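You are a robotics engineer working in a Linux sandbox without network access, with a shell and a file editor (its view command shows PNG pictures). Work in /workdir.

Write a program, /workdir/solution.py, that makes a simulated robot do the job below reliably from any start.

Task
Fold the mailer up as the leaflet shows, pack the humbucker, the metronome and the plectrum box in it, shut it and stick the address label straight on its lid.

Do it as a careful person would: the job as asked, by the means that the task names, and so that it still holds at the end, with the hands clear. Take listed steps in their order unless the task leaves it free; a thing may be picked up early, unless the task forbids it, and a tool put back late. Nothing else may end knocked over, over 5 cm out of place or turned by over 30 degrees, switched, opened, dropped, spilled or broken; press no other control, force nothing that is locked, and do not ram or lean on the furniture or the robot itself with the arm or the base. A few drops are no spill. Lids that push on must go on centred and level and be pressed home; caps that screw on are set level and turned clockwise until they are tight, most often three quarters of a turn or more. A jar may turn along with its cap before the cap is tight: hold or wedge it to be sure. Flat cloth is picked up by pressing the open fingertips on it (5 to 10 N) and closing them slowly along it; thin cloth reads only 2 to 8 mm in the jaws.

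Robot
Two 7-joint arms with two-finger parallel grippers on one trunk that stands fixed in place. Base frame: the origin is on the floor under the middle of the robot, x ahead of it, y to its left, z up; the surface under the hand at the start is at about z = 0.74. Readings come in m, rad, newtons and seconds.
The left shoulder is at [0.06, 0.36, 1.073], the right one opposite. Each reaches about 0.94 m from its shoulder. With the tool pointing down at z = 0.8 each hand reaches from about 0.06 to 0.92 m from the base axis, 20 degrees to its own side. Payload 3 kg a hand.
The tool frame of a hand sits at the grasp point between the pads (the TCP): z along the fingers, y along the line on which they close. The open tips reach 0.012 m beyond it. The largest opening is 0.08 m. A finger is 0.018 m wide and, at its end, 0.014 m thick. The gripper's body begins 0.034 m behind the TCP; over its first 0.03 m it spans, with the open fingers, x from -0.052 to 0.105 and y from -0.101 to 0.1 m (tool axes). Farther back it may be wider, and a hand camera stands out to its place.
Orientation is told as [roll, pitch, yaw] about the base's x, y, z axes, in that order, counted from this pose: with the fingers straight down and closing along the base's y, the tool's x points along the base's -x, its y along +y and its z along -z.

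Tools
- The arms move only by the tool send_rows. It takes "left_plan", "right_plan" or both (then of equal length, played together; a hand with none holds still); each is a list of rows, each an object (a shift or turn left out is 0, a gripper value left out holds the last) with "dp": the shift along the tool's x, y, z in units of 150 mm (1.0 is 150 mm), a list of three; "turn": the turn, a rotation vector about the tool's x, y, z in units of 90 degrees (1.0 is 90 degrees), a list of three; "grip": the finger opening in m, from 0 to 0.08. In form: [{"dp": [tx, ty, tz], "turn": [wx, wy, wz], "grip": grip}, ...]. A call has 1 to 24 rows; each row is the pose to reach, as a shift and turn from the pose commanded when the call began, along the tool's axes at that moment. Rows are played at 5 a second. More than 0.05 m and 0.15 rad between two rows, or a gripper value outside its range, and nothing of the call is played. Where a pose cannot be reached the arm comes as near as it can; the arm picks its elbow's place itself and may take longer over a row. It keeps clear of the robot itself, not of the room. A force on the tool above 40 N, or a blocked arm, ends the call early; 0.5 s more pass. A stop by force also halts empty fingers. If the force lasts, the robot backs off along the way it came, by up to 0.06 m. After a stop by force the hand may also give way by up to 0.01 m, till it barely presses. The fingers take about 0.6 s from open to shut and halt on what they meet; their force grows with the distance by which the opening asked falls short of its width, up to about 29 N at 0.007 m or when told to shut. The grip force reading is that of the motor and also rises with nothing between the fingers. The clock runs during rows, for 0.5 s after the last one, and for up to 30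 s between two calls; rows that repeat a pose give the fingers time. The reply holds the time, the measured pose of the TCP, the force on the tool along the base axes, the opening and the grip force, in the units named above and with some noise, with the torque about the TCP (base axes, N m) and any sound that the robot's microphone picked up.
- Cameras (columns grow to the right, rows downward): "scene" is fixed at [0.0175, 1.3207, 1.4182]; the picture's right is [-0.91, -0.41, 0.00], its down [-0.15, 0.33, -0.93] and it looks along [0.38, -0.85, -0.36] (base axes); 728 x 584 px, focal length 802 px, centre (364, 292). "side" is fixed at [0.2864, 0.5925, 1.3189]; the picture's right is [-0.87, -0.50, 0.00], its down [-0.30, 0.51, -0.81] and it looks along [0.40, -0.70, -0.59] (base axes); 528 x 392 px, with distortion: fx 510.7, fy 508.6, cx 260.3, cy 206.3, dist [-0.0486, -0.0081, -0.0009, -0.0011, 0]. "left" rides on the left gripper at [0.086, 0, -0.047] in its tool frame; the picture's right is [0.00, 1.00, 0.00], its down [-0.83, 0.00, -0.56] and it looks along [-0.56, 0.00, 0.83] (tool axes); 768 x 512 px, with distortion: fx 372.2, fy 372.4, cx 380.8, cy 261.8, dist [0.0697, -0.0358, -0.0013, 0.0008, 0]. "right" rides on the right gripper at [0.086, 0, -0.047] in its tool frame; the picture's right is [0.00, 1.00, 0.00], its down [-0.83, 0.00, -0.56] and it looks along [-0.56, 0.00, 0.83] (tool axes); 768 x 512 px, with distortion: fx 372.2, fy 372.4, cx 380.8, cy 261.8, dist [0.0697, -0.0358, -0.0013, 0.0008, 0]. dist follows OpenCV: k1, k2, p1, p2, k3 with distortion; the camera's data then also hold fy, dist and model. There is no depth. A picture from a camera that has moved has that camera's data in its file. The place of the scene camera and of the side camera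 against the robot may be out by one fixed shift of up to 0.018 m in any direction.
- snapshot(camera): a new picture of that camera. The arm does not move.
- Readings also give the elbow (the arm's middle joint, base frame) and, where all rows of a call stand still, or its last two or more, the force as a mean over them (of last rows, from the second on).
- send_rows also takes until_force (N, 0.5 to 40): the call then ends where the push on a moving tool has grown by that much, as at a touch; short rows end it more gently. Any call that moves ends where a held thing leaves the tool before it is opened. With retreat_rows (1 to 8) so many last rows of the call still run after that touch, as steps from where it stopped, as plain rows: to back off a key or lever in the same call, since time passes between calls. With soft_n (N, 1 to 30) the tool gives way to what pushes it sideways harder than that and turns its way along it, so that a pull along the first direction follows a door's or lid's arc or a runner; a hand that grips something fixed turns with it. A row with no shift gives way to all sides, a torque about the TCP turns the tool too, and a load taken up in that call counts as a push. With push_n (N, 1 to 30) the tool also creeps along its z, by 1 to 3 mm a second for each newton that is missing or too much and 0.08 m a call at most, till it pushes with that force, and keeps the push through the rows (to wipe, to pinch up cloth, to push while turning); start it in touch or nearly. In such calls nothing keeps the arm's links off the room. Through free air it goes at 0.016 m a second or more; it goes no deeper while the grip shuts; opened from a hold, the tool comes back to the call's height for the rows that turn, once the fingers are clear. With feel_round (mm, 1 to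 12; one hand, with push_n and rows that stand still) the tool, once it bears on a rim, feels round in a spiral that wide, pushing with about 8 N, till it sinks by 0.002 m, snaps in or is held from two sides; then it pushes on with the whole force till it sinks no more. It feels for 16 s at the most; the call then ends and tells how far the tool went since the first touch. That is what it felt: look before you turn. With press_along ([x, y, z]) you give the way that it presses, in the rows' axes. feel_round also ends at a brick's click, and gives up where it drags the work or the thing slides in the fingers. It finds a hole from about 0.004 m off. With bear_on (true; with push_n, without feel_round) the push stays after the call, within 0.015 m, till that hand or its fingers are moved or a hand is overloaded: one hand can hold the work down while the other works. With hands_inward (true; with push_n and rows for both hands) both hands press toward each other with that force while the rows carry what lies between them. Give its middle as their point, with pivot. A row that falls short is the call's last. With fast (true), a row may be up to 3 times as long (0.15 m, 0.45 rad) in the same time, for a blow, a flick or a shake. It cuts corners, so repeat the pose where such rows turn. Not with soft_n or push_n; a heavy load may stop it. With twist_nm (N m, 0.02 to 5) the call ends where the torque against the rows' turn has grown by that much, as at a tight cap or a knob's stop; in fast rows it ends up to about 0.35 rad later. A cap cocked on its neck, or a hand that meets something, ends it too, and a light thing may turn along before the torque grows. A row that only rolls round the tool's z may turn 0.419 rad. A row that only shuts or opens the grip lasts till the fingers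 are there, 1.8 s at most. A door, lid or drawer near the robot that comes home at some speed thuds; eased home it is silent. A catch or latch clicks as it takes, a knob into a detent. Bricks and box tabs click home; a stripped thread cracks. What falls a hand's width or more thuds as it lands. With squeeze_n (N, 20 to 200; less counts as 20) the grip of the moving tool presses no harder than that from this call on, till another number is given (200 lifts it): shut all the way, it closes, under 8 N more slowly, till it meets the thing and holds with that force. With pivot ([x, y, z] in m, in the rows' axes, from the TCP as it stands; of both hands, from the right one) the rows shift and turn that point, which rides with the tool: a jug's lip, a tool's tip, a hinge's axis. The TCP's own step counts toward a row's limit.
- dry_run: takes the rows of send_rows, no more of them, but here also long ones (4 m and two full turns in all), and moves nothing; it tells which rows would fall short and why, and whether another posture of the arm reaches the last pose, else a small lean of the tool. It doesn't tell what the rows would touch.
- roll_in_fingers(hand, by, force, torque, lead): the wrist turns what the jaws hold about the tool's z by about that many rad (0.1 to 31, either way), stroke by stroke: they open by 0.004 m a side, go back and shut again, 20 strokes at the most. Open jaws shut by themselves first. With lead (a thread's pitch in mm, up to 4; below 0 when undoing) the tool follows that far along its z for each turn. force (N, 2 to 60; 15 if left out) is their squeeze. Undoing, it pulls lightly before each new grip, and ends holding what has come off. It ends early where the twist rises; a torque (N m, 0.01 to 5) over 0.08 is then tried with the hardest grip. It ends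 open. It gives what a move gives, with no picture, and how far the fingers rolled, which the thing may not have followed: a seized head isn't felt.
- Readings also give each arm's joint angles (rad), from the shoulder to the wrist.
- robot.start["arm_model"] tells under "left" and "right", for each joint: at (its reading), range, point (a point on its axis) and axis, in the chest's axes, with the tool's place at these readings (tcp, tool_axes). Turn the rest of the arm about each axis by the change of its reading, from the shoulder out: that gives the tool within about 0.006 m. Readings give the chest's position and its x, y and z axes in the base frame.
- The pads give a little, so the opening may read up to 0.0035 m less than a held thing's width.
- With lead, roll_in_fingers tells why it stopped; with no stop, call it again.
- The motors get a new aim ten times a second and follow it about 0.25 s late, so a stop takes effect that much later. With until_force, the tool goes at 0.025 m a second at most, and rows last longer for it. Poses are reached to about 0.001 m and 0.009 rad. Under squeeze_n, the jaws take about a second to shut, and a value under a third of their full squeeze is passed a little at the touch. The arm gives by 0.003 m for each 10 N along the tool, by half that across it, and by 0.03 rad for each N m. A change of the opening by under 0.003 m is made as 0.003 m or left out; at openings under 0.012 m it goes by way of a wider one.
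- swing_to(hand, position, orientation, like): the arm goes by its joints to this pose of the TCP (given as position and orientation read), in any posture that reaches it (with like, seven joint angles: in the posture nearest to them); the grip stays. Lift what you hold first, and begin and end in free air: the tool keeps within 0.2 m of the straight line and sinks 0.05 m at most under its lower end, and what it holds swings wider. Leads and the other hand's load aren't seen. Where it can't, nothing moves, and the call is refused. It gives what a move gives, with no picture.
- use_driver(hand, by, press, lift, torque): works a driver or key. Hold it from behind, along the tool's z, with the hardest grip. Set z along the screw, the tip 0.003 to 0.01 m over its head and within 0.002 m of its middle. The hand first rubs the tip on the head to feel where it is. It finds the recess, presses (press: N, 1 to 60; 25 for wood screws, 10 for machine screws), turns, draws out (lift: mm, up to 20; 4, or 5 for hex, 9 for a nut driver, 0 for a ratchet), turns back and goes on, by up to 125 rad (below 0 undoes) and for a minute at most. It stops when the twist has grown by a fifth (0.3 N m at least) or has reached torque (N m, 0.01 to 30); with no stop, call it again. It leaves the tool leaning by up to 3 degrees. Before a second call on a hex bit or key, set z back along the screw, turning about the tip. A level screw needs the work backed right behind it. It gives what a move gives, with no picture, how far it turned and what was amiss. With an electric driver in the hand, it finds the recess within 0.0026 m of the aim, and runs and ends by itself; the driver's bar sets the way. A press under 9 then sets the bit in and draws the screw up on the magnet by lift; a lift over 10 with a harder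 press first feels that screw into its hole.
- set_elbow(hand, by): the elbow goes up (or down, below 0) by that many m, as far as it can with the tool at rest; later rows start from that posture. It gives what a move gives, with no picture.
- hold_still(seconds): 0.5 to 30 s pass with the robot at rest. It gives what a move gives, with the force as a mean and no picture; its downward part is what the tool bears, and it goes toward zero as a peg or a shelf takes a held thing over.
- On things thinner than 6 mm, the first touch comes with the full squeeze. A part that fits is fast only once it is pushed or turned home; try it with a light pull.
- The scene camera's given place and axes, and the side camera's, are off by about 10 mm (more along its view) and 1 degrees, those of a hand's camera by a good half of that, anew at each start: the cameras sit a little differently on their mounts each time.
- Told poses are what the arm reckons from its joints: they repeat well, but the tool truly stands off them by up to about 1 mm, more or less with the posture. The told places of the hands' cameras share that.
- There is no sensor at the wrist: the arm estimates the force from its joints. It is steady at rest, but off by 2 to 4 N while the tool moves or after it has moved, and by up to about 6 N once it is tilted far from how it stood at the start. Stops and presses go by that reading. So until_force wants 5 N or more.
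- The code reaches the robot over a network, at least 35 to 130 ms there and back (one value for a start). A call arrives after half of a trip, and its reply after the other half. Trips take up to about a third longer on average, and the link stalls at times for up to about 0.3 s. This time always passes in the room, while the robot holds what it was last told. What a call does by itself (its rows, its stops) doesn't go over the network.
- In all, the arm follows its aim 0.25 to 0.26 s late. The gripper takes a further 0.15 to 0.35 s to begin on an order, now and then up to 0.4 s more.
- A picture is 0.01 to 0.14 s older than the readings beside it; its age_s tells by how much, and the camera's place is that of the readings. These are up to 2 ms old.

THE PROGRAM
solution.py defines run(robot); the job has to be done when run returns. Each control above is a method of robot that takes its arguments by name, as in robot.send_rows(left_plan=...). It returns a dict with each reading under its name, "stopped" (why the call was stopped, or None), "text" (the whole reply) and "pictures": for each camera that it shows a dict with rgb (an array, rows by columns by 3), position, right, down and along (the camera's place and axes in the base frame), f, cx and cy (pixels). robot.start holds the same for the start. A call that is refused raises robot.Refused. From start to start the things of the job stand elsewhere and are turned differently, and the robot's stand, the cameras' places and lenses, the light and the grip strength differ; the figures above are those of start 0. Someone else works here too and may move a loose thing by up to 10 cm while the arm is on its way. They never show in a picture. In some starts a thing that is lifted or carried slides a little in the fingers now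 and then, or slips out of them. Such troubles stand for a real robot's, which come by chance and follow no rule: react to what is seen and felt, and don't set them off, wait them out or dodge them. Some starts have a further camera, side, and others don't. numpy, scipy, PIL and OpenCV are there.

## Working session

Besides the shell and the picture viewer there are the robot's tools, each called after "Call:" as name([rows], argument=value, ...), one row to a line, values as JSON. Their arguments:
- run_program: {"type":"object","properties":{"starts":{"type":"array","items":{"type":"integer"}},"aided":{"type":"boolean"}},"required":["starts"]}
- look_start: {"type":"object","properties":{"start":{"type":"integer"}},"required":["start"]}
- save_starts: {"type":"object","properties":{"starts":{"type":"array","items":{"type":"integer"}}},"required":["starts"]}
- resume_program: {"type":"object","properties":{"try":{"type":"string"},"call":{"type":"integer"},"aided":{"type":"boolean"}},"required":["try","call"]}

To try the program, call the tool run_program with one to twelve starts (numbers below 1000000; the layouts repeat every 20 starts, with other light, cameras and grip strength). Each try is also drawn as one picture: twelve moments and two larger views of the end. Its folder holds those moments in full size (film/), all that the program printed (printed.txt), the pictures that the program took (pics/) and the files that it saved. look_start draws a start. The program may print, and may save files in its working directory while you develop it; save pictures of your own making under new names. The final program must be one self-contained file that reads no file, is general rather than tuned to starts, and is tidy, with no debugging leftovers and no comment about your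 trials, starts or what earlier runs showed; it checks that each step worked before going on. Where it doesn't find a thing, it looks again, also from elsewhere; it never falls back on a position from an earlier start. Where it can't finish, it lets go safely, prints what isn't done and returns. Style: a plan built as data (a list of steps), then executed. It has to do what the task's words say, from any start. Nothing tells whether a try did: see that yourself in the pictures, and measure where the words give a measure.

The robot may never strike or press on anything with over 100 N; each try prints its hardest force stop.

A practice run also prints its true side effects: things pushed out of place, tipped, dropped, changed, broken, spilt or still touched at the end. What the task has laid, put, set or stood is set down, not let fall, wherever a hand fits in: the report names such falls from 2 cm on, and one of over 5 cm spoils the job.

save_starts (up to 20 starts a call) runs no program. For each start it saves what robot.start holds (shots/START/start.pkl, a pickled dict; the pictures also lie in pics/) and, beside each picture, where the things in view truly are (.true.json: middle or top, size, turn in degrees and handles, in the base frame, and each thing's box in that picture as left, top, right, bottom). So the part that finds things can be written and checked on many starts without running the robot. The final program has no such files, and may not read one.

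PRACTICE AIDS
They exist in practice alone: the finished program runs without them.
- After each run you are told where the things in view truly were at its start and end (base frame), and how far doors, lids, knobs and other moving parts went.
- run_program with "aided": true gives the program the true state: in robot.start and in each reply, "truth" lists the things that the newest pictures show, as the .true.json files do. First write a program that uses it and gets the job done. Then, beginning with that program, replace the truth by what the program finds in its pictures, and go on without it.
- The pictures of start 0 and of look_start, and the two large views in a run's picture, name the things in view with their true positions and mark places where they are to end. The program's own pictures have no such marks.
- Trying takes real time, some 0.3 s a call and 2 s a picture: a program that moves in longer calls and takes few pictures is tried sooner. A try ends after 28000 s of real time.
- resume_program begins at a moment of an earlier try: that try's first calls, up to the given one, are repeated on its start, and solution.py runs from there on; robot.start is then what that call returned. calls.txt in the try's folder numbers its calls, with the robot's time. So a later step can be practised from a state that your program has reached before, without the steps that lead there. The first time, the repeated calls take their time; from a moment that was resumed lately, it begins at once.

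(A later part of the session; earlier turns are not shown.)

```bash
cd /workdir; ls runs/091_start224 runs/091_start224/pics | head -150; cat tr.sh; grep -n "" runs/091_start224/trace.txt | sed -n '1,5p'; wc -l runs/091_start224/trace.txt; cat runs/091_start224/printed.txt | tail -60
```

```text
runs/091_start224:
calls.txt
film
film.png
pics
printed.txt
solution.py
state0.pkl
state1.pkl
state10.pkl
state2.pkl
state3.pkl
state4.pkl
state5.pkl
state6.pkl
state7.pkl
state8.pkl
state9.pkl
trace.txt

runs/091_start224/pics:
000_left.json
000_left.png
000_right.json
000_right.png
000_scene.json
000_scene.png
000_side.json
000_side.png
004_left.json
004_left.png
005_right.json
005_right.png
015_left.json
015_left.png
016_right.json
016_right.png
026_left.json
026_left.png
027_right.json
027_right.png
037_left.json
037_left.png
038_right.json
038_right.png
047_left.json
047_left.png
048_right.json
048_right.png
054_left.json
054_left.png
068_left.json
068_left.png
074_left.json
074_left.png
092_left.json
092_left.png
107_left.json
107_left.png
110_left.json
110_left.png
122_left.json
122_left.png
125_left.json
125_left.png
139_left.json
139_left.png
150_left.json
150_left.png
151_right.json
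151_right.png
166_left.json
166_left.png
167_right.json
167_right.png
184_left.json
184_left.png
185_right.json
185_right.png
199_left.json
199_left.png
200_right.json
200_right.png
221_left.json
221_left.png
222_right.json
222_right.png
246_left.json
246_left.png
247_right.json
247_right.png
267_left.json
267_left.png
268_right.json
268_right.png
346_left.json
346_left.png
347_right.json
347_right.png
413_left.json
413_left.png
414_right.json
414_right.png
422_left.json
422_left.png
429_right.json
429_right.png
442_left.json
442_left.png
443_right.json
443_right.png
448_left.json
448_left.png
454_left.json
454_left.png
463_left.json
463_left.png
468_left.json
468_left.png
482_left.json
482_left.png
490_right.json
490_right.png
515_left.json
515_left.png
516_right.json
516_right.png
521_left.json
521_left.png
525_left.json
525_left.png
531_right.json
531_right.png
559_left.json
559_left.png
560_right.json
560_right.png
565_left.json
565_left.png
592_left.json
592_left.png
593_right.json
593_right.png
598_left.json
598_left.png
#!/bin/bash
# tr.sh run from to [q]: trace lines
sed -n "$2,$3p" runs/$1/trace.txt | grep -v 'snapshot' | sed 's/  */ /g; s/\[ /[/g; s/send_rows //; s/ (the readings.*//; s/stopped in/STOP/' | if [ -z "$4" ]; then sed 's/ q\[[^]]*\]//g'; else cat; fi | cut -c1-260
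1:1 send_rows survey/views_from/travel t=1.6 L p[ 434.   200.5 1081.5] F[ 2.7 -1.8  0.1] w80.1 q[0.17, -0.26, 0.18, 2.28, 0.14, 1.41, 0.28] R p[ 507.1 -151.5 1025.9] F[ 0.4 -0.3 -0.3] w80.1 q[0.34, -0.11, 0.1, 2.32, 0.01, 0.93, 0.43] 
2:2 send_rows survey/views_from/travel t=2.8 L p[ 433.5  199.8 1081.1] F[ 0.1  1.2 -0.8] w80.1 q[0.17, -0.26, 0.18, 2.28, 0.14, 1.42, 0.28] R p[ 433.6 -199.7 1081.9] F[-1.7 -0.2 -0.7] w80.1 q[0.32, -0.26, 0.04, 2.28, 0.12, 1.41, 0.31] 
3:3 hold_still survey/views_from/wait t=3.9 L p[ 433.5  199.8 1081.1] F[ 0.1  1.2 -1. ] w80.1 q[0.17, -0.26, 0.18, 2.28, 0.14, 1.42, 0.28] R p[ 433.8 -199.7 1081.7] F[-1.6  0.1 -1. ] w80.1 q[0.32, -0.25, 0.04, 2.28, 0.12, 1.41, 0.31] 
4:4 snapshot survey/views_from/view t=3.9 L p[ 433.5  199.8 1081.1] F[ 0.1  1.2 -1. ] w80.1 q[0.17, -0.26, 0.18, 2.28, 0.14, 1.42, 0.28] R p[ 433.8 -199.7 1081.7] F[-1.6  0.1 -1. ] w80.1 q[0.32, -0.25, 0.04, 2.28, 0.12, 1.41, 0.31] 
5:5 snapshot survey/views_from/view t=3.9 L p[ 433.5  199.8 1081.1] F[ 0.1  1.2 -1. ] w80.1 q[0.17, -0.26, 0.18, 2.28, 0.14, 1.42, 0.28] R p[ 433.8 -199.7 1081.7] F[-1.6  0.1 -1. ] w80.1 q[0.32, -0.25, 0.04, 2.28, 0.12, 1.41, 0.31] 
558 runs/091_start224/trace.txt
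== 0 find the things (call 0, t 0)
   mailer [596.7 -70.   39.4]  | 
   humb [500.9 315.1 -63.5] true None metr [686.1 212.5 -22.5] true None plec [583.7 260.8  52.7] true None addr [ 522.3 -365.2 -118.9] true None
   edge 400.5 {'front': array([475.5,  40. , -90. ]), 'left': array([510.,  10., -90.]), 'right': array([510., 120., -90.]), 'packing': array([510.,  60., -90.])} [array([-1.8, -5.3,  4.6, -0.1, -0.4,  0.8]), array([ 4.6, -0.7, -6. ,  0. , -0.3, -0.2])]
== 1 make room (call 41, t 45)
   [95] make_room/carry: stopped in row 2 (left hand): the held thing left the tool; the commanded pose is now the measured one
   mailer [596.7 -70.   39.4]  | 
   humb [690.2 320.7 -76. ] true None metr [710.4 229.5  59.9] true None plec [579.9 348.  -75. ] true None addr [ 522.3 -365.2 -118.9] true None
== 2 lay out the blank (call 116, t 162)
   mailer [477.8  40.5 -89.9]  | 
== 3 raise the back wall (call 168, t 268)
   mailer [475.6  43.7 -87.8] bw25/nan | 
== 4 fold the front wall (call 188, t 303)
   mailer [479.2  42.7 -87.2] f25/nan fw80/nan bw25/nan | 
== 5 fold the back wall (call 210, t 349)
   mailer [479.1  42.6 -87.7] bw82/nan fw84/nan l9/nan | 
== 6 bring the mailer within reach (call 230, t 405)
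   mailer [479.1  42.6 -87.7] bw82/nan fw84/nan l9/nan | 
== 7 fold and lock the left end (call 230, t 405)
   [289] fold_end/lock_end:  heard: click
   mailer [509.7  10.1 -90. ] bw88/nan fw94/nan l6/nan lfe90/nan lbe90/nan low90/nan lwt90/nan liw90/nan | 
== 8 fold and lock the right end (call 304, t 535)
   [342] fold_end/lock_end: stopped in row 4 (right hand): the held thing left the tool; the commanded pose is now the measured one
   [351] fold_end/lock_end:  heard: click
   mailer [510.6  59.3 -90.6] bw89/nan fw94/nan l6/nan lfe90/nan lbe90/nan low90/nan lwt90/nan liw90/nan rfe90/nan rbe90/nan row90/nan rwt90/nan riw90/nan | 
== 9 pack the humbucker (call 367, t 644)
   mailer [510.6  59.4 -90.6] l6/nan bw89/nan fw94/nan lfe90/nan lbe90/nan low90/nan lwt90/nan liw90/nan rfe90/nan rbe90/nan row90/nan rwt90/nan riw90/nan | 
   humb [513.  100.9  -0.6] true None metr [710.4 229.5  59.9] true None plec [579.9 348.  -75. ] true None addr [ 522.3 -365.2 -118.9] true None
== 10 pack the metronome (call 400, t 693)
   share 0.75
   share 0.36
Trouble while trying to pack the metronome: the mailer has been moved
Trouble while trying to pack the metronome: the metronome was not set down in the box
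   share 0.79
Trouble while trying to pack the metronome: the front wall is not in the fingers
   mailer [573.3  50.8 -85.8] l25/nan bw90/nan fw95/nan lfe90/nan lbe90/nan low90/nan lwt90/nan liw90/nan rfe90/nan rbe90/nan row90/nan rwt90/nan riw90/nan | 
   humb [513.  100.9  -0.6] true None metr [439.4 269.5   3.1] true None plec [579.9 348.  -75. ] true None addr [ 522.3 -365.2 -118.9] true None
Not done: pack the metronome, push the metronome to the back, pack the plectrum box, fold the lid's left wing, fold the lid's right wing, crease the tuck flap, fold the tuck flap, shut the lid, lay the label on the lid, press the label on straight
                                                                                                                                                                                                                                                                                                                                                                                                                                                                                                                                                                                                                                                                                                                                                                                                                                                                                                                                                                                                                                                                                                                                                                                                                                                                                                                                                                                                                                                                                                                                                                                                                                                                                                                                                                                                                        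                                                                                                                                                                                                                                                                                                                                                                                                                                                                                                                                                                                                                                                                                                                                                                                                                                                                                                                                                                                                                                                                                                                                                                                                                                                                                                
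```

```bash
cd /workdir; cat src/f_bench.py
```

```text
# ---------------------------------------------------------------- making room and laying out the blank

# Views of the bench: fingertips, bearing of the camera, lean and its bearing, in the robot's frame.
SURVEY = [((200, 430, 330), -90, 18, 90), ((230, 560, 300), -160, 0, 0), ((170, 450, 190), -50, 0, 0),
          ((170, 520, 260), 0, 0, 0), ((190, 560, 290), 70, 0, 0)]
SECOND_SURVEY = [((330, 560, 330), -90, 10, 90), ((130, 600, 300), -60, 0, 0),
                 ((300, 450, 290), 0, 20, 180), ((260, 640, 290), 40, 0, 0)]
OVERHANG = 75                   # the floor's middle lies this far in from the edge while the lid is levered up
SKIM = 1.8                      # height of fingertips that catch the flat blank's edge and stay off the table
GRIP_Z, CARRY_Z = 5, 36         # height of the fingertips as they take an item, and as they carry it
MIDDLE = vec(0, 36, 0)          # the blank turns about this point
BLANK = fringe(folded({}), 1, count=90)

# For each stage: where the mailer best stands, and the oblongs round it that it and the hands sweep
# at the height of the items and at the height of the bulky things.
Site = namedtuple("Site", "x y low high")
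END_LOW = [(-352, 105, -62, 10), (-292, 105, 10, 55), (-300, -100, 55, 110), (-312, -115, 110, 146), (-186, -125, 146, 183)]
END_HIGH = [(-365, 212, -110, 60), (-230, 200, -165, -110), (-312, -100, 60, 148), (-240, -125, 148, 225)]
SITES = {
    "front": Site(None, 40, [(-212, 212, -105, 105), (-130, 205, 105, 270)], [(-316, 212, -105, 105), (-130, 233, 105, 280)]),
    "left": Site(510, 10, END_LOW + [(105, 212, -62, 62)], END_HIGH),
    "right": Site(510, 120, *([(-u1, -u0, v0, v1) for u0, u1, v0, v1 in areas] for areas in (END_LOW, END_HIGH))),
    "packing": Site(510, 60, [(-105, 105, -55, 55)], [(-260, 260, -110, 130), (-230, 230, 130, 185)]),
}


def patches(areas):
    return [prism(oblong(*area), 0, 0) for area in areas]


def carpet(length, width):
    """Points all over an oblong."""
    return np.insert(np.mgrid[-0.5:0.5:7j, -0.5:0.5:7j].reshape(2, -1).T * (length, width), 2, 0, 1)


def item_at(name, place, margin=0):
    return placed(block(ITEMS[name].length + 2 * margin, ITEMS[name].width + 2 * margin, 0, 0), *place)


def neighbours(job, name):
    return [item_at(other, place) for other, place in job.items.items() if other != name]


def survey(job):
    """Look round, set the cameras right by the blank, and find everything."""
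    views = []
    for poses in (SURVEY, SECOND_SURVEY):
        for pose in poses:
            views += job.views_from({robot_frame(side).hand: robot_frame(side).at(*pose, grip=80) for side in (-1, 1)})
        place = find_mailer(views[:2] + views[-4:-2], (520, -30, 0), (240, 250, 180), {})
        job.place, share = calibrate(views, [job.cameras[hand] for hand in HANDS], place)
        job.items = {name: find_item(views[::2], name, (560, 200), (320, 260)) for name in ITEMS}
        job.label = find_feeder(views[1::2], (520, -360, -90), (260, 200, 90))
        if share > 0.5 and job.label is not None and all(place is not None for place in job.items.values()):
            break
    else:
        raise Trouble("not everything of the job is in sight")
    job.edge = find_edge(views)
    map_bench(job, views)


def map_bench(job, views):
    """Note what is in the way, and choose the sites."""
    clear, seen = (sum(view.read(colour, Room.SPOTS) for view in views) for colour in ("table", "seen"))
    loose = Room.under(mailer_at(job.place, {}) + [item_at(name, place, 16) for name, place in job.items.items()])
    free = morph(loose, cv2.MORPH_DILATE, 5)
    free |= (clear > 0.55 * seen + 0.1) | (Room.SPOTS[..., 0] < job.edge + 12)
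    taken = ~free | Room.under([placed(FEEDER, *job.label)])
    job.room = Room(morph(taken, cv2.MORPH_CLOSE, 15))
    job.bulky = Room(morph(morph(taken, cv2.MORPH_CLOSE, 3), cv2.MORPH_OPEN, 9))
    for name, site in SITES.items():
        best = vec(site.x or job.edge + OVERHANG, site.y, -90)
        places = grid(best, (55 if site.x else 0, 70, 0), (5, 5, 1))
        places = places[places[:, 0] > job.edge + 68]
        low, high = (fringe(patches(areas), 1, count=140) for areas in (site.low, site.high))
        cost = 2 * job.room.crowding(low, places, 5) + 6 * job.bulky.crowding(high, places, 10)
        job.sites[name] = places[np.argmin(cost + np.linalg.norm(places - best, axis=1))]


def find_feeder(views, centre, reach):
    """The place of the label that the feeder holds out."""
    return find_label(views, centre, reach, FEEDER_TOP, [("dark", vec((-30, 50, 75), (0, 70, 75), (30, 50, 75)))])


def routes(job, goal):
    """Ways of the blank to goal, the least crowded first: it is shifted, turned and shifted again."""
    start, end = (vec(*placed(MIDDLE, *place)[:2], place[2]) for place in (job.place, goal))
    angle = wrap(end[2] - start[2])
    ways = []
    for angle in [angle] + [angle - math.copysign(360, angle)] * int(abs(angle) > 130):
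        for via in [start, end, *grid((max(job.edge + 180, 480), 0, 0), (60, 100, 0), (20, 20, 1))]:
            stops = vec(start, (*via[:2], start[2]), (*via[:2], start[2] + angle), (*end[:2], start[2] + angle))
            lengths = np.linalg.norm(np.diff(stops, axis=0) * (1, 1, 3), axis=1)
            way = np.vstack([np.linspace(a, b, math.ceil(length / 14) + 1)[1:] for a, b, length in zip(stops, stops[1:], lengths)])
            way = vec(*[(*placed(-MIDDLE, *place)[:2], place[2]) for place in way])
            cramped = max(430 - via[0], job.edge + 130 - via[0], 0) * abs(angle) / 4
            ways.append((np.sum(job.room.crowding(BLANK, way, 25) ** 2) + lengths.sum() + cramped, way))
    return [way for _, way in sorted(ways, key=lambda way: way[0])]


def cage(place, corner, headings, z, gap):
    """Poses with the fingertips, all but shut, in two opposite corners between an ear and a side wall.

    The signs in corner tell which of them the right hand takes.
    """
    poses = {}
    for side, hand in zip((-1, 1), HANDS):
        c, s = np.abs(unit(side * headings[hand] - 90 - place[2]))
        tip = side * vec(*corner) * (142.2 + 16.5 * c + 9 * s + gap, 52.8 + 9 * c + 16.5 * s + gap)
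        x, y, _ = Frame(*place).point(*tip, 0)
        poses[hand] = robot_frame(side).at((-side * y, x, z), headings[hand] - 90, grip=5)
    return poses


def cage_reach(job, way, corner, heading, margin):
    """For each hand, how many places of the way it can follow with that heading."""
    poses = [cage(place, corner, dict.fromkeys(HANDS, heading), 0, 6) for place in way]
    left, right = (vec(*[pose[hand].p[:2] for pose in poses]) for hand in HANDS)
    counts = {}
    for side, hand, tips in zip((-1, 1), HANDS, (left, right)):
        x, y = (tips * (1, side) - SHOULDER[:2]).T
        fits = (left - right)[:, 1] > 50
        inset = tips[:, 0] - job.edge       # a tip that has left the table must not run into its edge
        fits &= (np.minimum.accumulate(inset) > -6) | (inset < -19) | (np.diff(inset, prepend=inset[0]) <= 0)
        fits &= (np.hypot(x, y) > 295) & (x > 170) & (np.degrees(np.arctan2(y, x)) - heading < 106)
        fits &= job.bulky.crowding(HAND, np.insert(tips, 2, 180 + side * heading, 1), margin) == 0
        counts[hand] = np.append(fits, False).argmin()
    return counts


def next_leg(job, goal):
    """The hold that takes the blank farthest on its way, and that part of the way."""
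    ways, legs = routes(job, goal)[:10], []
    for margin, way in itertools.product((4, -2, -8), ways):
        way = [job.place, *way]
        for corner in ((1, -1), (1, 1), (-1, 1), (-1, -1)):
            reach = {heading: cage_reach(job, way, corner, heading, margin) for heading in (0, 90, -90, 45, -45)}
            count = min(max(counts[hand] for counts in reach.values()) for hand in HANDS)
            headings = {hand: next(heading for heading in reach if reach[heading][hand] >= count) for hand in HANDS}
            legs.append((corner, headings, way[:count]))
        if any(len(leg[2]) >= min(4, len(way)) for leg in legs):
            break
    return max(legs, key=lambda leg: len(leg[2]))


def lay_out_blank(job):
    """Move the flat blank between two fingertips until it lies square at the table's edge."""
    arms = job.arms

    def move(*stages, **options):
        poses = [cage(place, corner, headings, z, gap) for place, z, gap in stages]
        arms.both({hand: [pose[hand] for pose in poses] for hand in HANDS}, **options)

    job.look()
    goal = job.sites["front"]
    for _ in range(10):
        if blank_is_laid_out(job):
            return
        corner, headings, way = next_leg(job, goal)
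        if len(way) < 2:
            raise Trouble("there is no room for the hands at the blank")
        move((way[0], 90, 6), (way[0], 10, 6), (way[0], 3.5, 6), step=45)
        move((way[0], SKIM, 6), step=0.8)
        with suppress(Trouble):         # however the leg ends, the next one starts from there
            move(*[(place, SKIM, 0.8) for place in way], step=14, until_force=16)
        job.place = reached = min(way, key=lambda place: sum(
            np.linalg.norm(pose.p - arms.aim[hand].p) for hand, pose in cage(place, corner, headings, SKIM, 0.8).items()))
        move(*[(reached, SKIM, 6)] * 3, (reached, 12, 6), (reached, 120, 6))
        job.look()
        if np.allclose(reached[:2], goal[:2]):
            lag = reached - job.place
            goal = job.sites["front"] + np.clip((*lag[:2], wrap(lag[2])), -4, 4)


def blank_is_laid_out(job):
    x, y, yaw = job.place - job.sites["front"]
    return abs(x) < 3.5 and abs(y) < 8 and abs(wrap(yaw)) < 2.2


def over(place, z, shift=0, grip=None):
    """The left hand over an item, to close across it, with the fingertips at z.

    Close to the shoulder the hand can only point down when it is low, so higher up it keeps farther out.
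    """
    pose = Frame(*place).at((0, 0, z), 180, x=-shift, grip=grip)
    out = pose.p[:2] - SHOULDER[:2] * (1, -1)
    pose.p[:2] += out * max(np.interp(z, (CARRY_Z, 80), (0, 300)) / np.linalg.norm(out) - 1, 0)
    return pose


def in_reach(places):
    """Which of these places the left hand can stand over."""
    return (np.linalg.norm(places[:, :2] * (1, -1) - SHOULDER[:2], axis=1) > 320) & (np.abs(places[:, 2] + 30) < 110)


def hand_room(job):
    """What the left hand's body has to keep clear of while it handles the items."""
    return job.bulky.with_([placed(solid, *job.sites["packing"]) for solid in patches([(-135, 135, 35, 100), (-100, 100, -55, 55)])])


def present_room(job):
    return hand_room(job) if job.locked else job.bulky


def grasps(place):
    """The item's place, named with each turn that the wrist can take it in."""
    x, y, yaw = place
    return vec(*[(x, y, angle) for angle in (yaw % 180 - 180, yaw % 180) if -150 < angle < 82] or [(x, y, yaw % 180)])


def grasp(room, place):
    places = grasps(place)
    return places[np.argmin(room.crowding(HAND, places + (0, 0, 180), 15) + np.abs(places[:, 2] + 30) / 50)]


def sight(job, name):
    """Find an item from straight above. Where it is no longer there, look round for it."""
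    room, left = present_room(job), robot_frame(-1)
    for _ in range(3):
        place = grasp(room, job.items[name])
        x, y, _ = place
        stances = [over(place, 170, grip=80), left.at((max(y, 150), min(x, 700), 300), -40, grip=80),
                   left.at((220, 520, 330), -90, grip=80), left.at((300, 520, 300), 20, grip=80)]
        for stance, reach in zip(stances, (130, 130, 320, 320)):
            found = find_item(job.views_from({"left": stance}), name, (x, y), (reach, reach))
            if found is not None:
                break
        else:
            break
        job.items[name] = grasp(room, found)
        if stance is stances[0] and np.hypot(*(found - place)[:2]) < 40:
            return
    if found is None:
        raise Trouble(f"the {name} is not in sight")


def draw_clear(job, name):
    """Take an item the other way round and slide it to where the hand fits across it."""
    arms, item, place, room = job.arms, ITEMS[name], job.items[name], present_room(job)
    turned, shifts = grasp(room, place + (0, 0, 90)), grid((0, 0, 0), (90, 90, 0), (10, 10, 1))
    others = job.room.with_(neighbours(job, name) + mailer_at(job.place, job.angles))
    cost = sum(room.crowding(HAND, stand + shifts + (0, 0, 180), 12) for stand in (place, turned))
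    cost += others.crowding(carpet(item.length, item.width + 52), place + shifts, 10)
    cost += 50 * ~in_reach((place + shifts) * (1, 1, 0))
    shift = shifts[np.argmin(10 * cost + np.linalg.norm(shifts, axis=1))]
    arms.travel("left", over(turned, 170, grip=item.length + 20))
    arms.go("left", over(turned, 80), over(turned, CARRY_Z), step=45)
    if not arms.go("left", over(turned, 11), step=3, until_force=8):
        arms.grip("left", 0)
        arms.go("left", over(turned, 14), over(turned + shift, 14), over(turned + shift, 11.5), step=10)
        arms.grip("left", arms.opening("left") + 14)
        job.items[name] = place + shift


def pick(job, name, shift):
    """Close the fingers on an item, shift from its middle towards the camera.

    Where there is little room for the hand straight above, it stands aside and the fingers sweep the item under it.
    """
    arms, width, blocked = job.arms, ITEMS[name].width, False
    asides = np.linspace(-1, 1, 13) * min(12, (72 - width) / 2)
    for attempt in range(6):
        rise(arms)
        sight(job, name)
        if job.locked and (np.abs(job.box().local(job.items[name])[:2]) < (100, 55)).all():
            raise Trouble(f"the {name} lies on or in the box")
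        stands = job.items[name] + np.outer(asides, (*unit(job.items[name][2] + 90), 0))
        crowding = present_room(job).crowding(HAND, stands + (0, 0, 180), 6)
        crowding += Room(Room.under(neighbours(job, name))).crowding(carpet(18, width + 52), [job.items[name]], 8)
        best = np.argmin(crowding + np.abs(asides) / 4)
        if blocked or crowding[best] > 4 and attempt < 2:
            draw_clear(job, name)
            blocked = False
            continue
        place = stands[best]
        arms.go("left", over(place, 80, shift, width + 18 + 2 * abs(asides[best])), over(place, CARRY_Z, shift), step=45)
        blocked = arms.go("left", over(place, GRIP_Z, shift), step=3, until_force=8)
        if not blocked:
            arms.grip("left", 0)
            if holds(job, name):
                job.items[name] = place
                return
            arms.grip("left", max(arms.opening("left"), width) + 14)
    raise Trouble(f"the {name} could not be picked up")


def holds(job, name):
    return abs(job.arms.opening("left") - ITEMS[name].width + 1) < 5


def hand_place(arms):
    pose = arms.aim["left"]
    return vec(*pose.p[:2], math.degrees(split(pose.R, "left")[3]))


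def rise(arms):
    """Take the left hand up from the items."""
    z = arms.aim["left"].p[2] - TIP - TABLE_Z
    if z < 160:
        arms.go("left", *[over(hand_place(arms), height) for height in (CARRY_Z, 80, 170) if height > z], step=45)


def low_way(job, name, goal):
    """The item's way to the goal that keeps it and the hand clearest: the cheapest path through a grid of places."""
    start, step, mailer = job.items[name], vec(20, 20, 15), mailer_at(job.place, job.angles)
    places = np.vstack([start, goal, grid((start + goal) / 2, np.abs(start - goal) / 2 + (140, 140, 90), step)])
    walls, lid = ([solid for solid in mailer if solid[:, 2].max() > TABLE_Z + z] for z in (20, 70))
    hands = places + (0, 0, 180)
    cost = (job.bulky.crowding(HAND, hands, 10) / 2 + Room(Room.under(lid)).crowding(HAND, hands, 30) ** 2
            + job.bulky.with_(walls).crowding(carpet(70, 90), places, 15) ** 2
            + Room(Room.under(neighbours(job, name))).crowding(carpet(*ITEMS[name][:2]), places, 10)
            + np.maximum(job.edge + 40 - places[:, 0], 0) + 200 * ~in_reach(places))
    a, b = cKDTree(places / step).query_pairs(1.8, output_type="ndarray").T
    lengths = (np.linalg.norm(places[a] - places[b], axis=1) + 1) * (1 + (cost[a] + cost[b]) / 20)
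    towards_goal = dijkstra(csr_matrix((lengths, (a, b)), (len(places),) * 2), False, 1, True)[1]
    way = [0]
    while way[-1] != 1:
        way.append(towards_goal[way[-1]])
    return places[way]


def carry(job, name, shift, goal):
    """Pick an item up and carry it low to the goal. Tells whether it is still in the fingers."""
    pick(job, name, shift)
    way = low_way(job, name, goal)
    for leg in [way[:1], *np.array_split(way[1:], math.ceil(len(way) / 8))]:
        job.arms.go("left", *[over(place, CARRY_Z, shift) for place in leg])
        if not holds(job, name):
            job.items[name] = leg[len(leg) // 2]
            return False
    job.items[name] = goal
    return True


def put_down(job, name):
    """Lower what the left hand still holds onto the table, and let go."""
    arms = job.arms
    if arms.opening("left") > 10:
        arms.go("left", over(hand_place(arms), GRIP_Z - 0.5), step=3, until_force=8)
    arms.grip("left", max(arms.opening("left"), ITEMS[name].width) + 14)
    rise(arms)


def hindrance(job, name, places):
    """How far an item at each of these places would be in the way, or hard to get at later."""
    item, sites = ITEMS[name], job.sites
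    needed = [placed(solid, *sites[site]) for site in SITES for solid in patches(SITES[site].low)]
    needed += [solid for stop in routes(job, sites["front"])[0][::2] for solid in mailer_at(stop, {})]
    needed.append(np.vstack([placed(block(424, 110, 0, 0), *sites[site]) for site in ("front", "left")]))
    return (Room(Room.under(needed)).crowding(carpet(item.length, item.width), places, 12)
            + hand_room(job).crowding(HAND, places + (0, 0, 180), 8))


def parking(job, name):
    """The best place for an item to wait."""
    item, place = ITEMS[name], job.items[name]
    places = grid((570, 290, -30), (260, 130, 95), (10, 10, 22.5))
    places = places[(places[:, 0] > job.edge + 60) & in_reach(places)]
    room = job.room.with_(neighbours(job, name) + mailer_at(job.place, {}))
    cost = hindrance(job, name, places) + room.crowding(carpet(item.length, item.width), places, 10)
    cost += room.crowding(carpet(20, item.width + 52), places, 8)
    fingers = [placed(block(20, ITEMS[other].width + 52, 0, 0), *job.items[other]) for other in ITEMS if other != name]
    cost += Room(Room.under(fingers)).crowding(carpet(item.length, item.width), places, 10)
    return places[np.argmin(40 * cost + np.linalg.norm((places - place)[:, :2], axis=1) + np.maximum(places[:, 0] - 740, 0) * 2)]


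def in_the_way(job, name):
    return hindrance(job, name, grasps(job.items[name])).min()


def room_is_made(job):
    return all(in_the_way(job, name) < 16 for name in ITEMS)


def make_room(job):
    """Move the items that lie where the blank or the hands will go."""
    for name in sorted(ITEMS, key=lambda name: -job.items[name][0]):
        for _ in range(6):
            if in_the_way(job, name) <= 6:
                break
            arrived = carry(job, name, 0, parking(job, name))
            put_down(job, name)
            sight(job, name)
            if arrived:
                break
```

```bash
cd /workdir; cat src/g_fold.py src/e_job.py
```

```text
# ---------------------------------------------------------------- front and back walls
# Card springs back to about 0.6 of its fold, so each crease is folded well past square and held there.

def bear(arms, hand, above, force, height, drag=(0, 0, 0)):
    """Keep pressing the mailer down; above gives the hand's pose at a height over its touch."""
    low = above(-5)._replace(p=above(-5).p + drag)
    arms.go(hand, above(height), above(4))
    arms.go(hand, above(0), low, step=3)
    arms.go(hand, low, low, low, push_n=force, bear_on=True, press_along=(-low.R[2]).tolist())


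def unbear(arms, hand, above, height):
    arms.go(hand, above(20))
    arms.wait(0.5)
    arms.sync(hand)
    arms.go(hand, above(height))


def in_box(box, u, v, z, grip=None):
    return box.at((u, v, z), -90, grip=grip)


def on_floor(box):
    return lambda z: box.at((-52, -4, CARD + z), -90, 22, 90, x=-9, grip=78)


def beside_lid(box, point):
    return box.at(point, -80, 55, 10, y=-40, grip=80)


def under_lid(box, angle, u=64):
    """One finger under the lid while lid and back wall stand at that angle."""
    return beside_lid(box, (u, *((51.5, HINGE) + 170 * unit(angle) + 13 * unit(angle - 90))))


def keep_at_edge(job):
    """Lay the blank out anew if it has strayed."""
    x, y, yaw = job.place - job.sites["front"]
    if abs(x) > 14 or abs(y) > 40 or abs(wrap(yaw)) > 8:
        lay_out_blank(job)


def raise_back_wall(job):
    """Tip the blank over the table's edge, get a finger under the lid, and lift it."""
    keep_at_edge(job)
    arms, box = job.arms, job.box()
    arm_length = 96 - (box.point(-50, 0, 0)[0] - job.edge)

    def lever(z):
        return box.at((-50, -96, CARD + z), -90, x=-9, grip=30)

    arms.both({"left": [lever(60), lever(4)], "right": [beside_lid(box, (140, 140, 170)), beside_lid(box, (108, 218, 130))]})
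    arms.go("left", lever(-arm_length * math.tan(math.radians(15)) - 1.5), step=2)
    arms.go("right", beside_lid(box, (108, 218, 34)), beside_lid(box, (62, 218, 34)), under_lid(box, 17))
    arms.go("left", lever(0), lever(3), lever(50))
    bear(arms, "left", on_floor(box), 28, 55, (-2, 0, 0))
    arms.go("right", *[under_lid(box, a) for a in (28, 37, 46, 54, 63, 72, 50, 35, 22)],
            under_lid(box, 22, 104), beside_lid(box, (150, 180, 170)))
    unbear(arms, "left", on_floor(box), 120)
    job.angles["back wall"] = 25


def behind_front_wall(box, angle, gap=0):
    """The fingertip that pushes the front wall to that angle: first under its edge, then on its face."""
    along_wall, normal = unit(angle), unit(angle - 90)
    out, z = HINGE * normal + (53 * along_wall + 14 * unit(242) if angle < 62 else 39 * along_wall)
    return at_front(box, (30, -51.5 - out - gap, HINGE + z))


def at_front(box, point):
    return box.at(point, 90, 28, -90, x=9, y=-47, grip=80)


def fold_front_wall(job):
    keep_at_edge(job)
    arms, box = job.arms, job.box()
    way_in = [at_front(box, point) for point in ((160, -90, 130), (105, -84, 66), (35, -118, 25))]
    way_in[0].p[0] = max(way_in[0].p[0], 380)
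    bear(arms, "left", on_floor(box), 28, 120)
    arms.swing("right", way_in[0], "lean back")
    arms.go("right", *way_in[1:], behind_front_wall(box, -4, 14),
            *[behind_front_wall(box, a) for a in np.linspace(-4, 143, 16)])
    arms.wait(10)
    arms.go("right", *[behind_front_wall(box, a) for a in (124, 105, 87, 68)], behind_front_wall(box, 68, 25), *way_in[::-1])
    arms.swing("right", station(box))
    unbear(arms, "left", on_floor(box), 120)
    job.angles.update({"front wall": 80, "floor": job.angles["back wall"]})     # the lid's weight rocks it back


def fold_back_wall(job):
    arms, box = job.arms, job.box()
    start = np.clip(job.angles["back wall"] - 14, 17, 76)

    def on_side_wall(z):
        return box.at((-201, 0, CARD + z), 180, 10, 180, x=9, grip=68)

    arms.swing("left", on_side_wall(130), "lean out")
    bear(arms, "left", on_side_wall, 30, 70)
    arms.go("right", beside_lid(box, (130, 180, 170)), under_lid(box, start, 104),
            *[under_lid(box, a) for a in np.linspace(start, 152, 16)])
    arms.wait(25)
    arms.go("right", *[under_lid(box, a) for a in np.linspace(143, 78, 8)], under_lid(box, 78, 104),
            beside_lid(box, (170, 130, 220)))
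    unbear(arms, "left", on_side_wall, 140)
    job.angles.update({"back wall": 82, "lid": 9})
    job.angles.pop("floor", 0)


def within_reach(job):
    return job.place[0] > 345


def push_away(job):
    """Push the mailer by its front wall, if it is too near the trunk for a hand to pinch that wall."""
    if not within_reach(job):
        here, there = (Frame(x, job.place[1], -90) for x in (job.place[0], 400))
        job.arms.travel("left", in_box(here, 0, -90, 190, 80))
        job.arms.go("left", in_box(here, 0, -90, 20))
        job.arms.go("left", in_box(there, 0, -68, 20), step=12)
        job.arms.go("left", in_box(there, 0, -90, 20), in_box(there, 0, -90, 190))
        job.place = vec(there.x, there.y, there.yaw)
        job.look()


# ---------------------------------------------------------------- ears and side walls

def on_front_wall(end, wall=90, grip=None, back=0, down=0, ahead=0):
    """The other hand pinching the front wall, which stands at that angle."""
    pose = end.at((-63, -51.5 - ahead, 32.4 - down), 180, 22, 180, grip=grip, back=back)
    return swivel(pose, end.point(0, -51.5, HINGE), end.axes[:, 0], 90 - wall)


def above_front_wall(end, grip):
    """The way down to the front wall, in front of the lid's reach."""
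    way = [on_front_wall(end, 90, grip, back, ahead=ahead) for back, ahead in ((90, 32), (38, 10), (12, 8))]
    return [raised(way[0], 60), *way]


def take_front_wall(arms, end):
    """Pinch the front wall, which stands it upright."""
    way = above_front_wall(end, 46)
    arms.swing(end.other, way[0], "lean out")
    arms.go(end.other, *way[1:], on_front_wall(end, 90, 34, 1, ahead=3), on_front_wall(end, 90, 20))
    arms.pinch(end.other, "the front wall")


def leave_front_wall(arms, end):
    arms.go(end.other, on_front_wall(end))
    arms.grip(end.other, 32)
    arms.go(end.other, *above_front_wall(end, 32)[::-1])
    arms.swing(end.other, station(end.seen_from(-end.side)))


def slide(job, side, site):
    """Slide the pinched mailer to a site; the free hand goes along above it."""
    start, job.place = job.box(side), job.sites[site]
    end = job.box(side)
    job.arms.both({end.other: [on_front_wall(start, down=-1), on_front_wall(end, down=-1), on_front_wall(end)],
                   end.hand: [job.arms.aim[end.hand], station(end)]}, step=15)
    return end


def fold_front_ear(arms, end):
    def behind(angle, gap=0, z=27):
        normal = unit(angle - 90)
        point = (95, -51.5) + 31 * unit(angle) + normal * (HINGE + gap + np.abs(normal) @ (7, 9))
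        return end.at((*point, z), -90, y=47, grip=80)

    arms.go(end.hand, behind(0, 8, 90), behind(0, 8), *map(behind, np.linspace(0, 148, 10)))
    arms.wait(3)
    arms.go(end.hand, behind(124), behind(99), behind(75), behind(75, 6, 90))


# By the ear's angle: the camera's bearing, the lean along u and against v, the opening, and the
# fingertip's place along the ear, up the wall and off the ear.
BACK_EAR = [(0, 0, 36, 0, 80, 40, 26, 14), (30, -15, 38, 14, 80, 38, 26, 12), (55, -50, 34, 27, 60, 37, 28, 10),
            (75, -78, 26, 29, 20, 36, 29, 8), (100, -90, 21, 28, 10, 36, 29, 8), (150, -90, 19, 29, 10, 36, 29, 10)]


def fold_back_ear(arms, end, wall):
    up, inward, outward = vec(0, *unit(wall)), vec(0, *unit(wall + 90)), vec(1, 0, 0)

    def behind(angle, shift=(0, 0, 0), back=0):
        camera, lean_u, lean_v, grip, out, height, off = blend(BACK_EAR, angle)
        c, s = unit(angle)
        point = (95, 51.5, HINGE) + (outward * c + inward * s) * out + up * height + (outward * s - inward * c) * off
        return end.at(point + shift, camera, math.hypot(lean_u, lean_v), bearing((lean_u, -lean_v)),
                      y=grip / 2 + 7, grip=grip, back=back)

    arms.swing(end.hand, behind(0, (35, 0, 90)))
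    arms.go(end.hand, behind(0, (35, 10, 0)), behind(0, (0, 10, 0)),
            *map(behind, (15, 30, 45, 63, 82, 100, 115, 130, 145)))
    arms.wait(6)
    arms.go(end.hand, behind(100), behind(85), behind(85, (15, 0, 0)), behind(85, (15, 0, 0), 70))
    arms.swing(end.hand, beside_end(end))


def beside_end(end):
    return end.at((200, -20, 130), -90, 10, grip=0)


def draw_back_wall(arms, end):
    """Folding the ear pushes the back wall out: draw it in again by dragging the ear's top edge."""
    def on_ear(wall, radius):
        return end.at((97, *((51.5, HINGE) + radius * unit(wall + 38))), -90, 15, -90, x=-9, grip=0)

    arms.go(end.hand, on_ear(74, 100), on_ear(74, 60))
    arms.go(end.hand, on_ear(74, 54), *[on_ear(wall, 53.5) for wall in (76, 80, 84, 88, 90)], step=3)
    arms.go(end.hand, on_ear(90, 62), on_ear(88, 100), beside_end(end))


# The way of the fingertip that rolls a side wall over: u, z, the hand's lean and its opening.
ROLL = [(209, 16, 26, 0), (198, 27, 32, 0), (182, 41, 39, 0), (165, 56, 45, 0), (147, 69, 48, 10),
        (130, 77, 50, 45), (116, 76, 50, 60), (100, 74, 50, 55), (84, 74, 47, 48), (71, 74, 45, 42),
        (62, 60, 25, 42), (63, 45, 10, 38), (70, 30, 0, 30), (80, 22, 0, 20)]
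TUCK_IN = [(72, 22), (68, 15), (76, 16), (80, 18), (84, 20), (88, 22), (91, 23)]
# Presses of the palm on the double wall: the palm's height, the opening, the lean and the shift outward.
# Lean and shift make the inner fingertip lead the tab across the floor to its slot.
PRESSES = [(51, 12, 3, 2), (50, 12, 5, 3), (49, 12), (47, 12), (56, 12), (56, 0), (53, 0, 3),
           (51, 12, 3, 2), (48, 12, 5, 3), (47, 12), (45, 12)]


def rolling(end, u, z, lean, grip):
    return end.at((u, np.interp(lean, (5, 25), (-20, -28)), z), -90, lean, y=grip / 2, grip=grip)


def astride(end, palm, grip, lean=0, out=0):
    """A finger on each side of the double wall, with the palm at that height."""
    pose = end.at((99.7 - max(grip, 9.7) / 2 + out, -20, palm - 46), -90, grip=grip)
    return swivel(pose, end.point(95, 0, 35), end.axes[:, 1], -end.side * lean)


def roll_side_wall(arms, end, first):
    """Tip the mailer to get a finger under the side wall, and roll that up, over and down."""
    heel, angle = (212, 6) if first else (100, 9)
    tipped = swivel(on_front_wall(end, 85), end.point(-heel, 0, 0), end.axes[:, 1], -end.side * angle)
    path = [rolling(end, *row) for row in ROLL]
    outside = rolling(end, ROLL[0][0] + 25, *ROLL[0][1:])
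    arms.both({end.other: [tipped], end.hand: [raised(outside, 80)]})
    arms.go(end.hand, outside)
    arms.both({end.other: [tipped, on_front_wall(end), on_front_wall(end, down=5)], end.hand: path[:2]}, step=8)
    for pose in path[2:]:
        arms.go(end.hand, pose, step=12)


def square_up(arms, end):
    """Stand the back wall upright, keep it so by clamping its ear, and stand the front wall upright."""
    far = end.seen_from(-end.side)
    arms.go(end.hand, astride(end, 63, 16), astride(end, 56, 16), step=3)
    leave_front_wall(arms, end)
    arms.go(end.other, beside_lid(far, (150, 150, 190)), under_lid(far, 62, 110), under_lid(far, 62, 40), under_lid(far, 76, 40))
    arms.go(end.other, under_lid(far, 100, 40), step=10)
    arms.go(end.hand, *[astride(end, 56, 12.5)] * 3, step=3)
    arms.go(end.hand, *[astride(end, 56, 0)] * 2, step=3)
    arms.go(end.hand, *[astride(end, 52, 0, 2)] * 2, step=3)
    arms.go(end.other, under_lid(far, 76, 40), under_lid(far, 76, 110), station(far))
    take_front_wall(arms, end)
    arms.go(end.other, on_front_wall(end, 92), on_front_wall(end, 92, down=2))


def is_locked(job, hand):
    """A click tells that the tab of the end in hand has taken."""
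    if job.arms.clicked:
        job.arms.clicked = False
        job.locked.update(side_wall(hand))
        job.angles.update(dict.fromkeys(["front wall", "back wall", *ears(hand), *job.locked], 90))
    return job.locked.issuperset(side_wall(hand))


def lock_end(job, end):
    """Roll the side wall over the ears and press it down until its tab clicks."""
    arms, first = job.arms, not job.locked
    arms.clicked = False
    try:
        roll_side_wall(arms, end, first)
        if first and not arms.clicked:
            square_up(arms, end)
        elif not arms.clicked:
            arms.go(end.hand, *[rolling(end, u, z, 0, 105 - u) for u, z in TUCK_IN], step=3)
            arms.go(end.hand, astride(end, 69, 11), astride(end, 55, 11), step=3)
        for press in PRESSES:
            if not arms.clicked:
                arms.go(end.hand, *[astride(end, *press)] * 3, step=3)
    finally:
        job.angles.update(zip(side_wall(end.hand), (52, 38, 70)))
        is_locked(job, end.hand)
    arms.go(end.hand, astride(end, 60, 12), astride(end, 60, 30, out=8), astride(end, 115, 30, out=8),
            astride(end, 160, 30, out=60))
    arms.swing(end.hand, station(end))


def fold_end(job, side):
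    """Fold in both ears of one end and lock its side wall over them."""
    arms = job.arms
    take_front_wall(arms, job.box(side))
    end = slide(job, side, job.box(side).hand)
    arms.go(end.other, on_front_wall(end, down=5))
    if end.hand + " back ear" not in job.angles:
        fold_front_ear(arms, end)
        fold_back_ear(arms, end, min(job.angles["back wall"], 87))
        job.angles.update(dict.fromkeys(ears(end.hand), 84))
        if not job.locked:
            draw_back_wall(arms, end)
    lock_end(job, end)
    if all(hand + " inner wall" in job.locked for hand in HANDS):
        end = slide(job, side, "packing")
    leave_front_wall(arms, end)


def keep_in_place(job):
    """Slide the open box back to where it is packed, if it has strayed."""
    x, y, yaw = job.place - job.sites["packing"]
    if math.hypot(x, y) > 30 or abs(wrap(yaw)) > 8:
        take_front_wall(job.arms, job.box())
        leave_front_wall(job.arms, slide(job, 1, "packing"))
        job.look()


def ears(hand):
    return [f"{hand} {part} ear" for part in ("front", "back")]


def side_wall(hand):
    return [f"{hand} {part}" for part in ("outer wall", "wall top", "inner wall")]


# ---------------------------------------------------------------- the state of the job

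class Room:
    """A map of how far each spot of the bench is from anything in the way."""

    CELL = 4
    SPOTS = np.insert(np.mgrid[100:1000:CELL, -700:700:CELL], 2, TABLE_Z, 0).transpose(1, 2, 0).astype(float)

    def __init__(self, blocked):
        self.blocked = blocked
        outside, inside = (cv2.distanceTransform(np.uint8(mask), cv2.DIST_L2, 5) for mask in (~blocked, blocked))
        self.distance = np.minimum(outside - inside, 250) * self.CELL

    @classmethod
    def cells(cls, points):
        return (points - cls.SPOTS[0, 0])[..., 1::-1] / cls.CELL

    @classmethod
    def under(cls, solids):
        mask = np.zeros(cls.SPOTS.shape[:2], np.uint8)
        for solid in solids:
            cv2.fillConvexPoly(mask, cv2.convexHull(np.int32(cls.cells(solid) + 0.5)), 1)
        return mask > 0

    def with_(self, solids):
        return Room(self.blocked | self.under(solids))

    def crowding(self, points, places, margin):
        """For each place of a shape, how deep its points come into the margin round what is in the way."""
        x, y, yaw = vec(*places).T[..., None]
        spots = (points[:, 0] + 1j * points[:, 1]) * np.exp(1j * np.radians(yaw)) + x + 1j * y
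        spots = np.dstack([spots.real, spots.imag, 0 * spots.real])
        return np.maximum(margin - sample(self.distance, self.cells(spots)), 0).max(1)


class Job:
    """The robot and what it knows of the bench."""

    def __init__(self, robot):
        self.arms = Arms(robot)
        self.cameras = {}
        self.place, self.angles = None, {}      # of the mailer
        self.items, self.label = {}, None       # where they were last seen
        self.edge, self.sites = None, {}
        self.room = self.bulky = None           # all that is in the way, and the bulky part of it
        self.locked = set()                     # the creases that tabs hold
        self.packed, self.pushed_back, self.labelled = set(), False, False

    def box(self, side=1):
        return Frame(*self.place, side)

    def view(self, hand):
        picture = self.arms.call("snapshot", camera=hand)["pictures"][hand]
        if hand not in self.cameras:
            self.cameras[hand] = Camera(picture)
        return View(self.cameras[hand], picture, self.arms.opening(hand))

    def views_from(self, poses):
        for hand, pose in poses.items():
            self.arms.travel(hand, pose)
        self.arms.wait(0.5)
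        return [self.view(hand) for hand in poses]

    def match(self, views, changed):
        """The mailer's best fit to the views: as expected, with other angles at the creases changed, or moved."""
        loose = [name for name in self.angles if name in SPRINGY or name in changed]
        fits = [fit_mailer(views, self.place, self.angles, loose)]
        if fits[0][2] < 0.86:
            for place in (fits[0][0], find_mailer(views, self.place, (126, 126, 45), self.angles)):
                fits.append(fit_mailer(views, place, find_angles(views, place, self.angles, changed), loose))
        return max(fits, key=lambda fit: fit[2])

    def look(self, *changed):
        """Find the mailer from both ends."""
        views, changed = [], [name for name in changed if name not in self.locked]
        self.angles = {**dict.fromkeys(changed, 0), **self.angles}
        for ahead, height, enough in ((0, 230, 0.8), (-70, 300, 0.77), (60, 340, 0.68)):
            ends = [Frame(*self.place[:2], -90, side) for side in (-1, 1)]
            views += self.views_from({end.hand: station(end, ahead, height) for end in ends})
            place, angles, share = self.match(views, changed)
            if share > enough:
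                moved = np.hypot(*(place - self.place)[:2]) > 60
                self.place, self.angles = place, angles
                return self.look(*changed) if moved else None
        raise Trouble("the mailer does not look as it should")

    def glance(self, hand):
        """Check on the mailer and its lid from where that hand waits. Tells whether it has stayed in place."""
        place, angles, share = self.match([self.view(hand)], ["lid"])
        stayed = np.linalg.norm((place - self.place) * (1, 1, 2)) < 12
        if share > 0.5:
            self.angles["lid"] = angles["lid"]
            self.place = self.place if stayed else place
        return share > 0.5 and stayed

    def back_off(self):
        """Let go gently and take both hands up and away, as far as each will go."""
        arms = self.arms
        for hand in HANDS:
            with suppress(Trouble):
                arms.sync(hand)
                pose = arms.aim[hand]
                back = pose._replace(p=pose.p - 60 * pose.R[:, 2])
                arms.go(hand, raised(pose, 3)._replace(grip=arms.opening(hand) + 45))
                arms.go(hand, raised(back, 10), raised(back, max(1000 - back.p[2], 10)), step=15)
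        for side in (-1, 1, -1):
            with suppress(Trouble):
                arms.swing(robot_frame(side).hand, robot_frame(side).at((240, 480, 290), -90, grip=80))


def station(end, ahead=0, height=230):
    """Where a hand waits and looks, beside its end of the mailer."""
    pose = end.at((200, ahead, height), 0, grip=80)
    pose.p[0] = max(pose.p[0], 450)
    return pose
```

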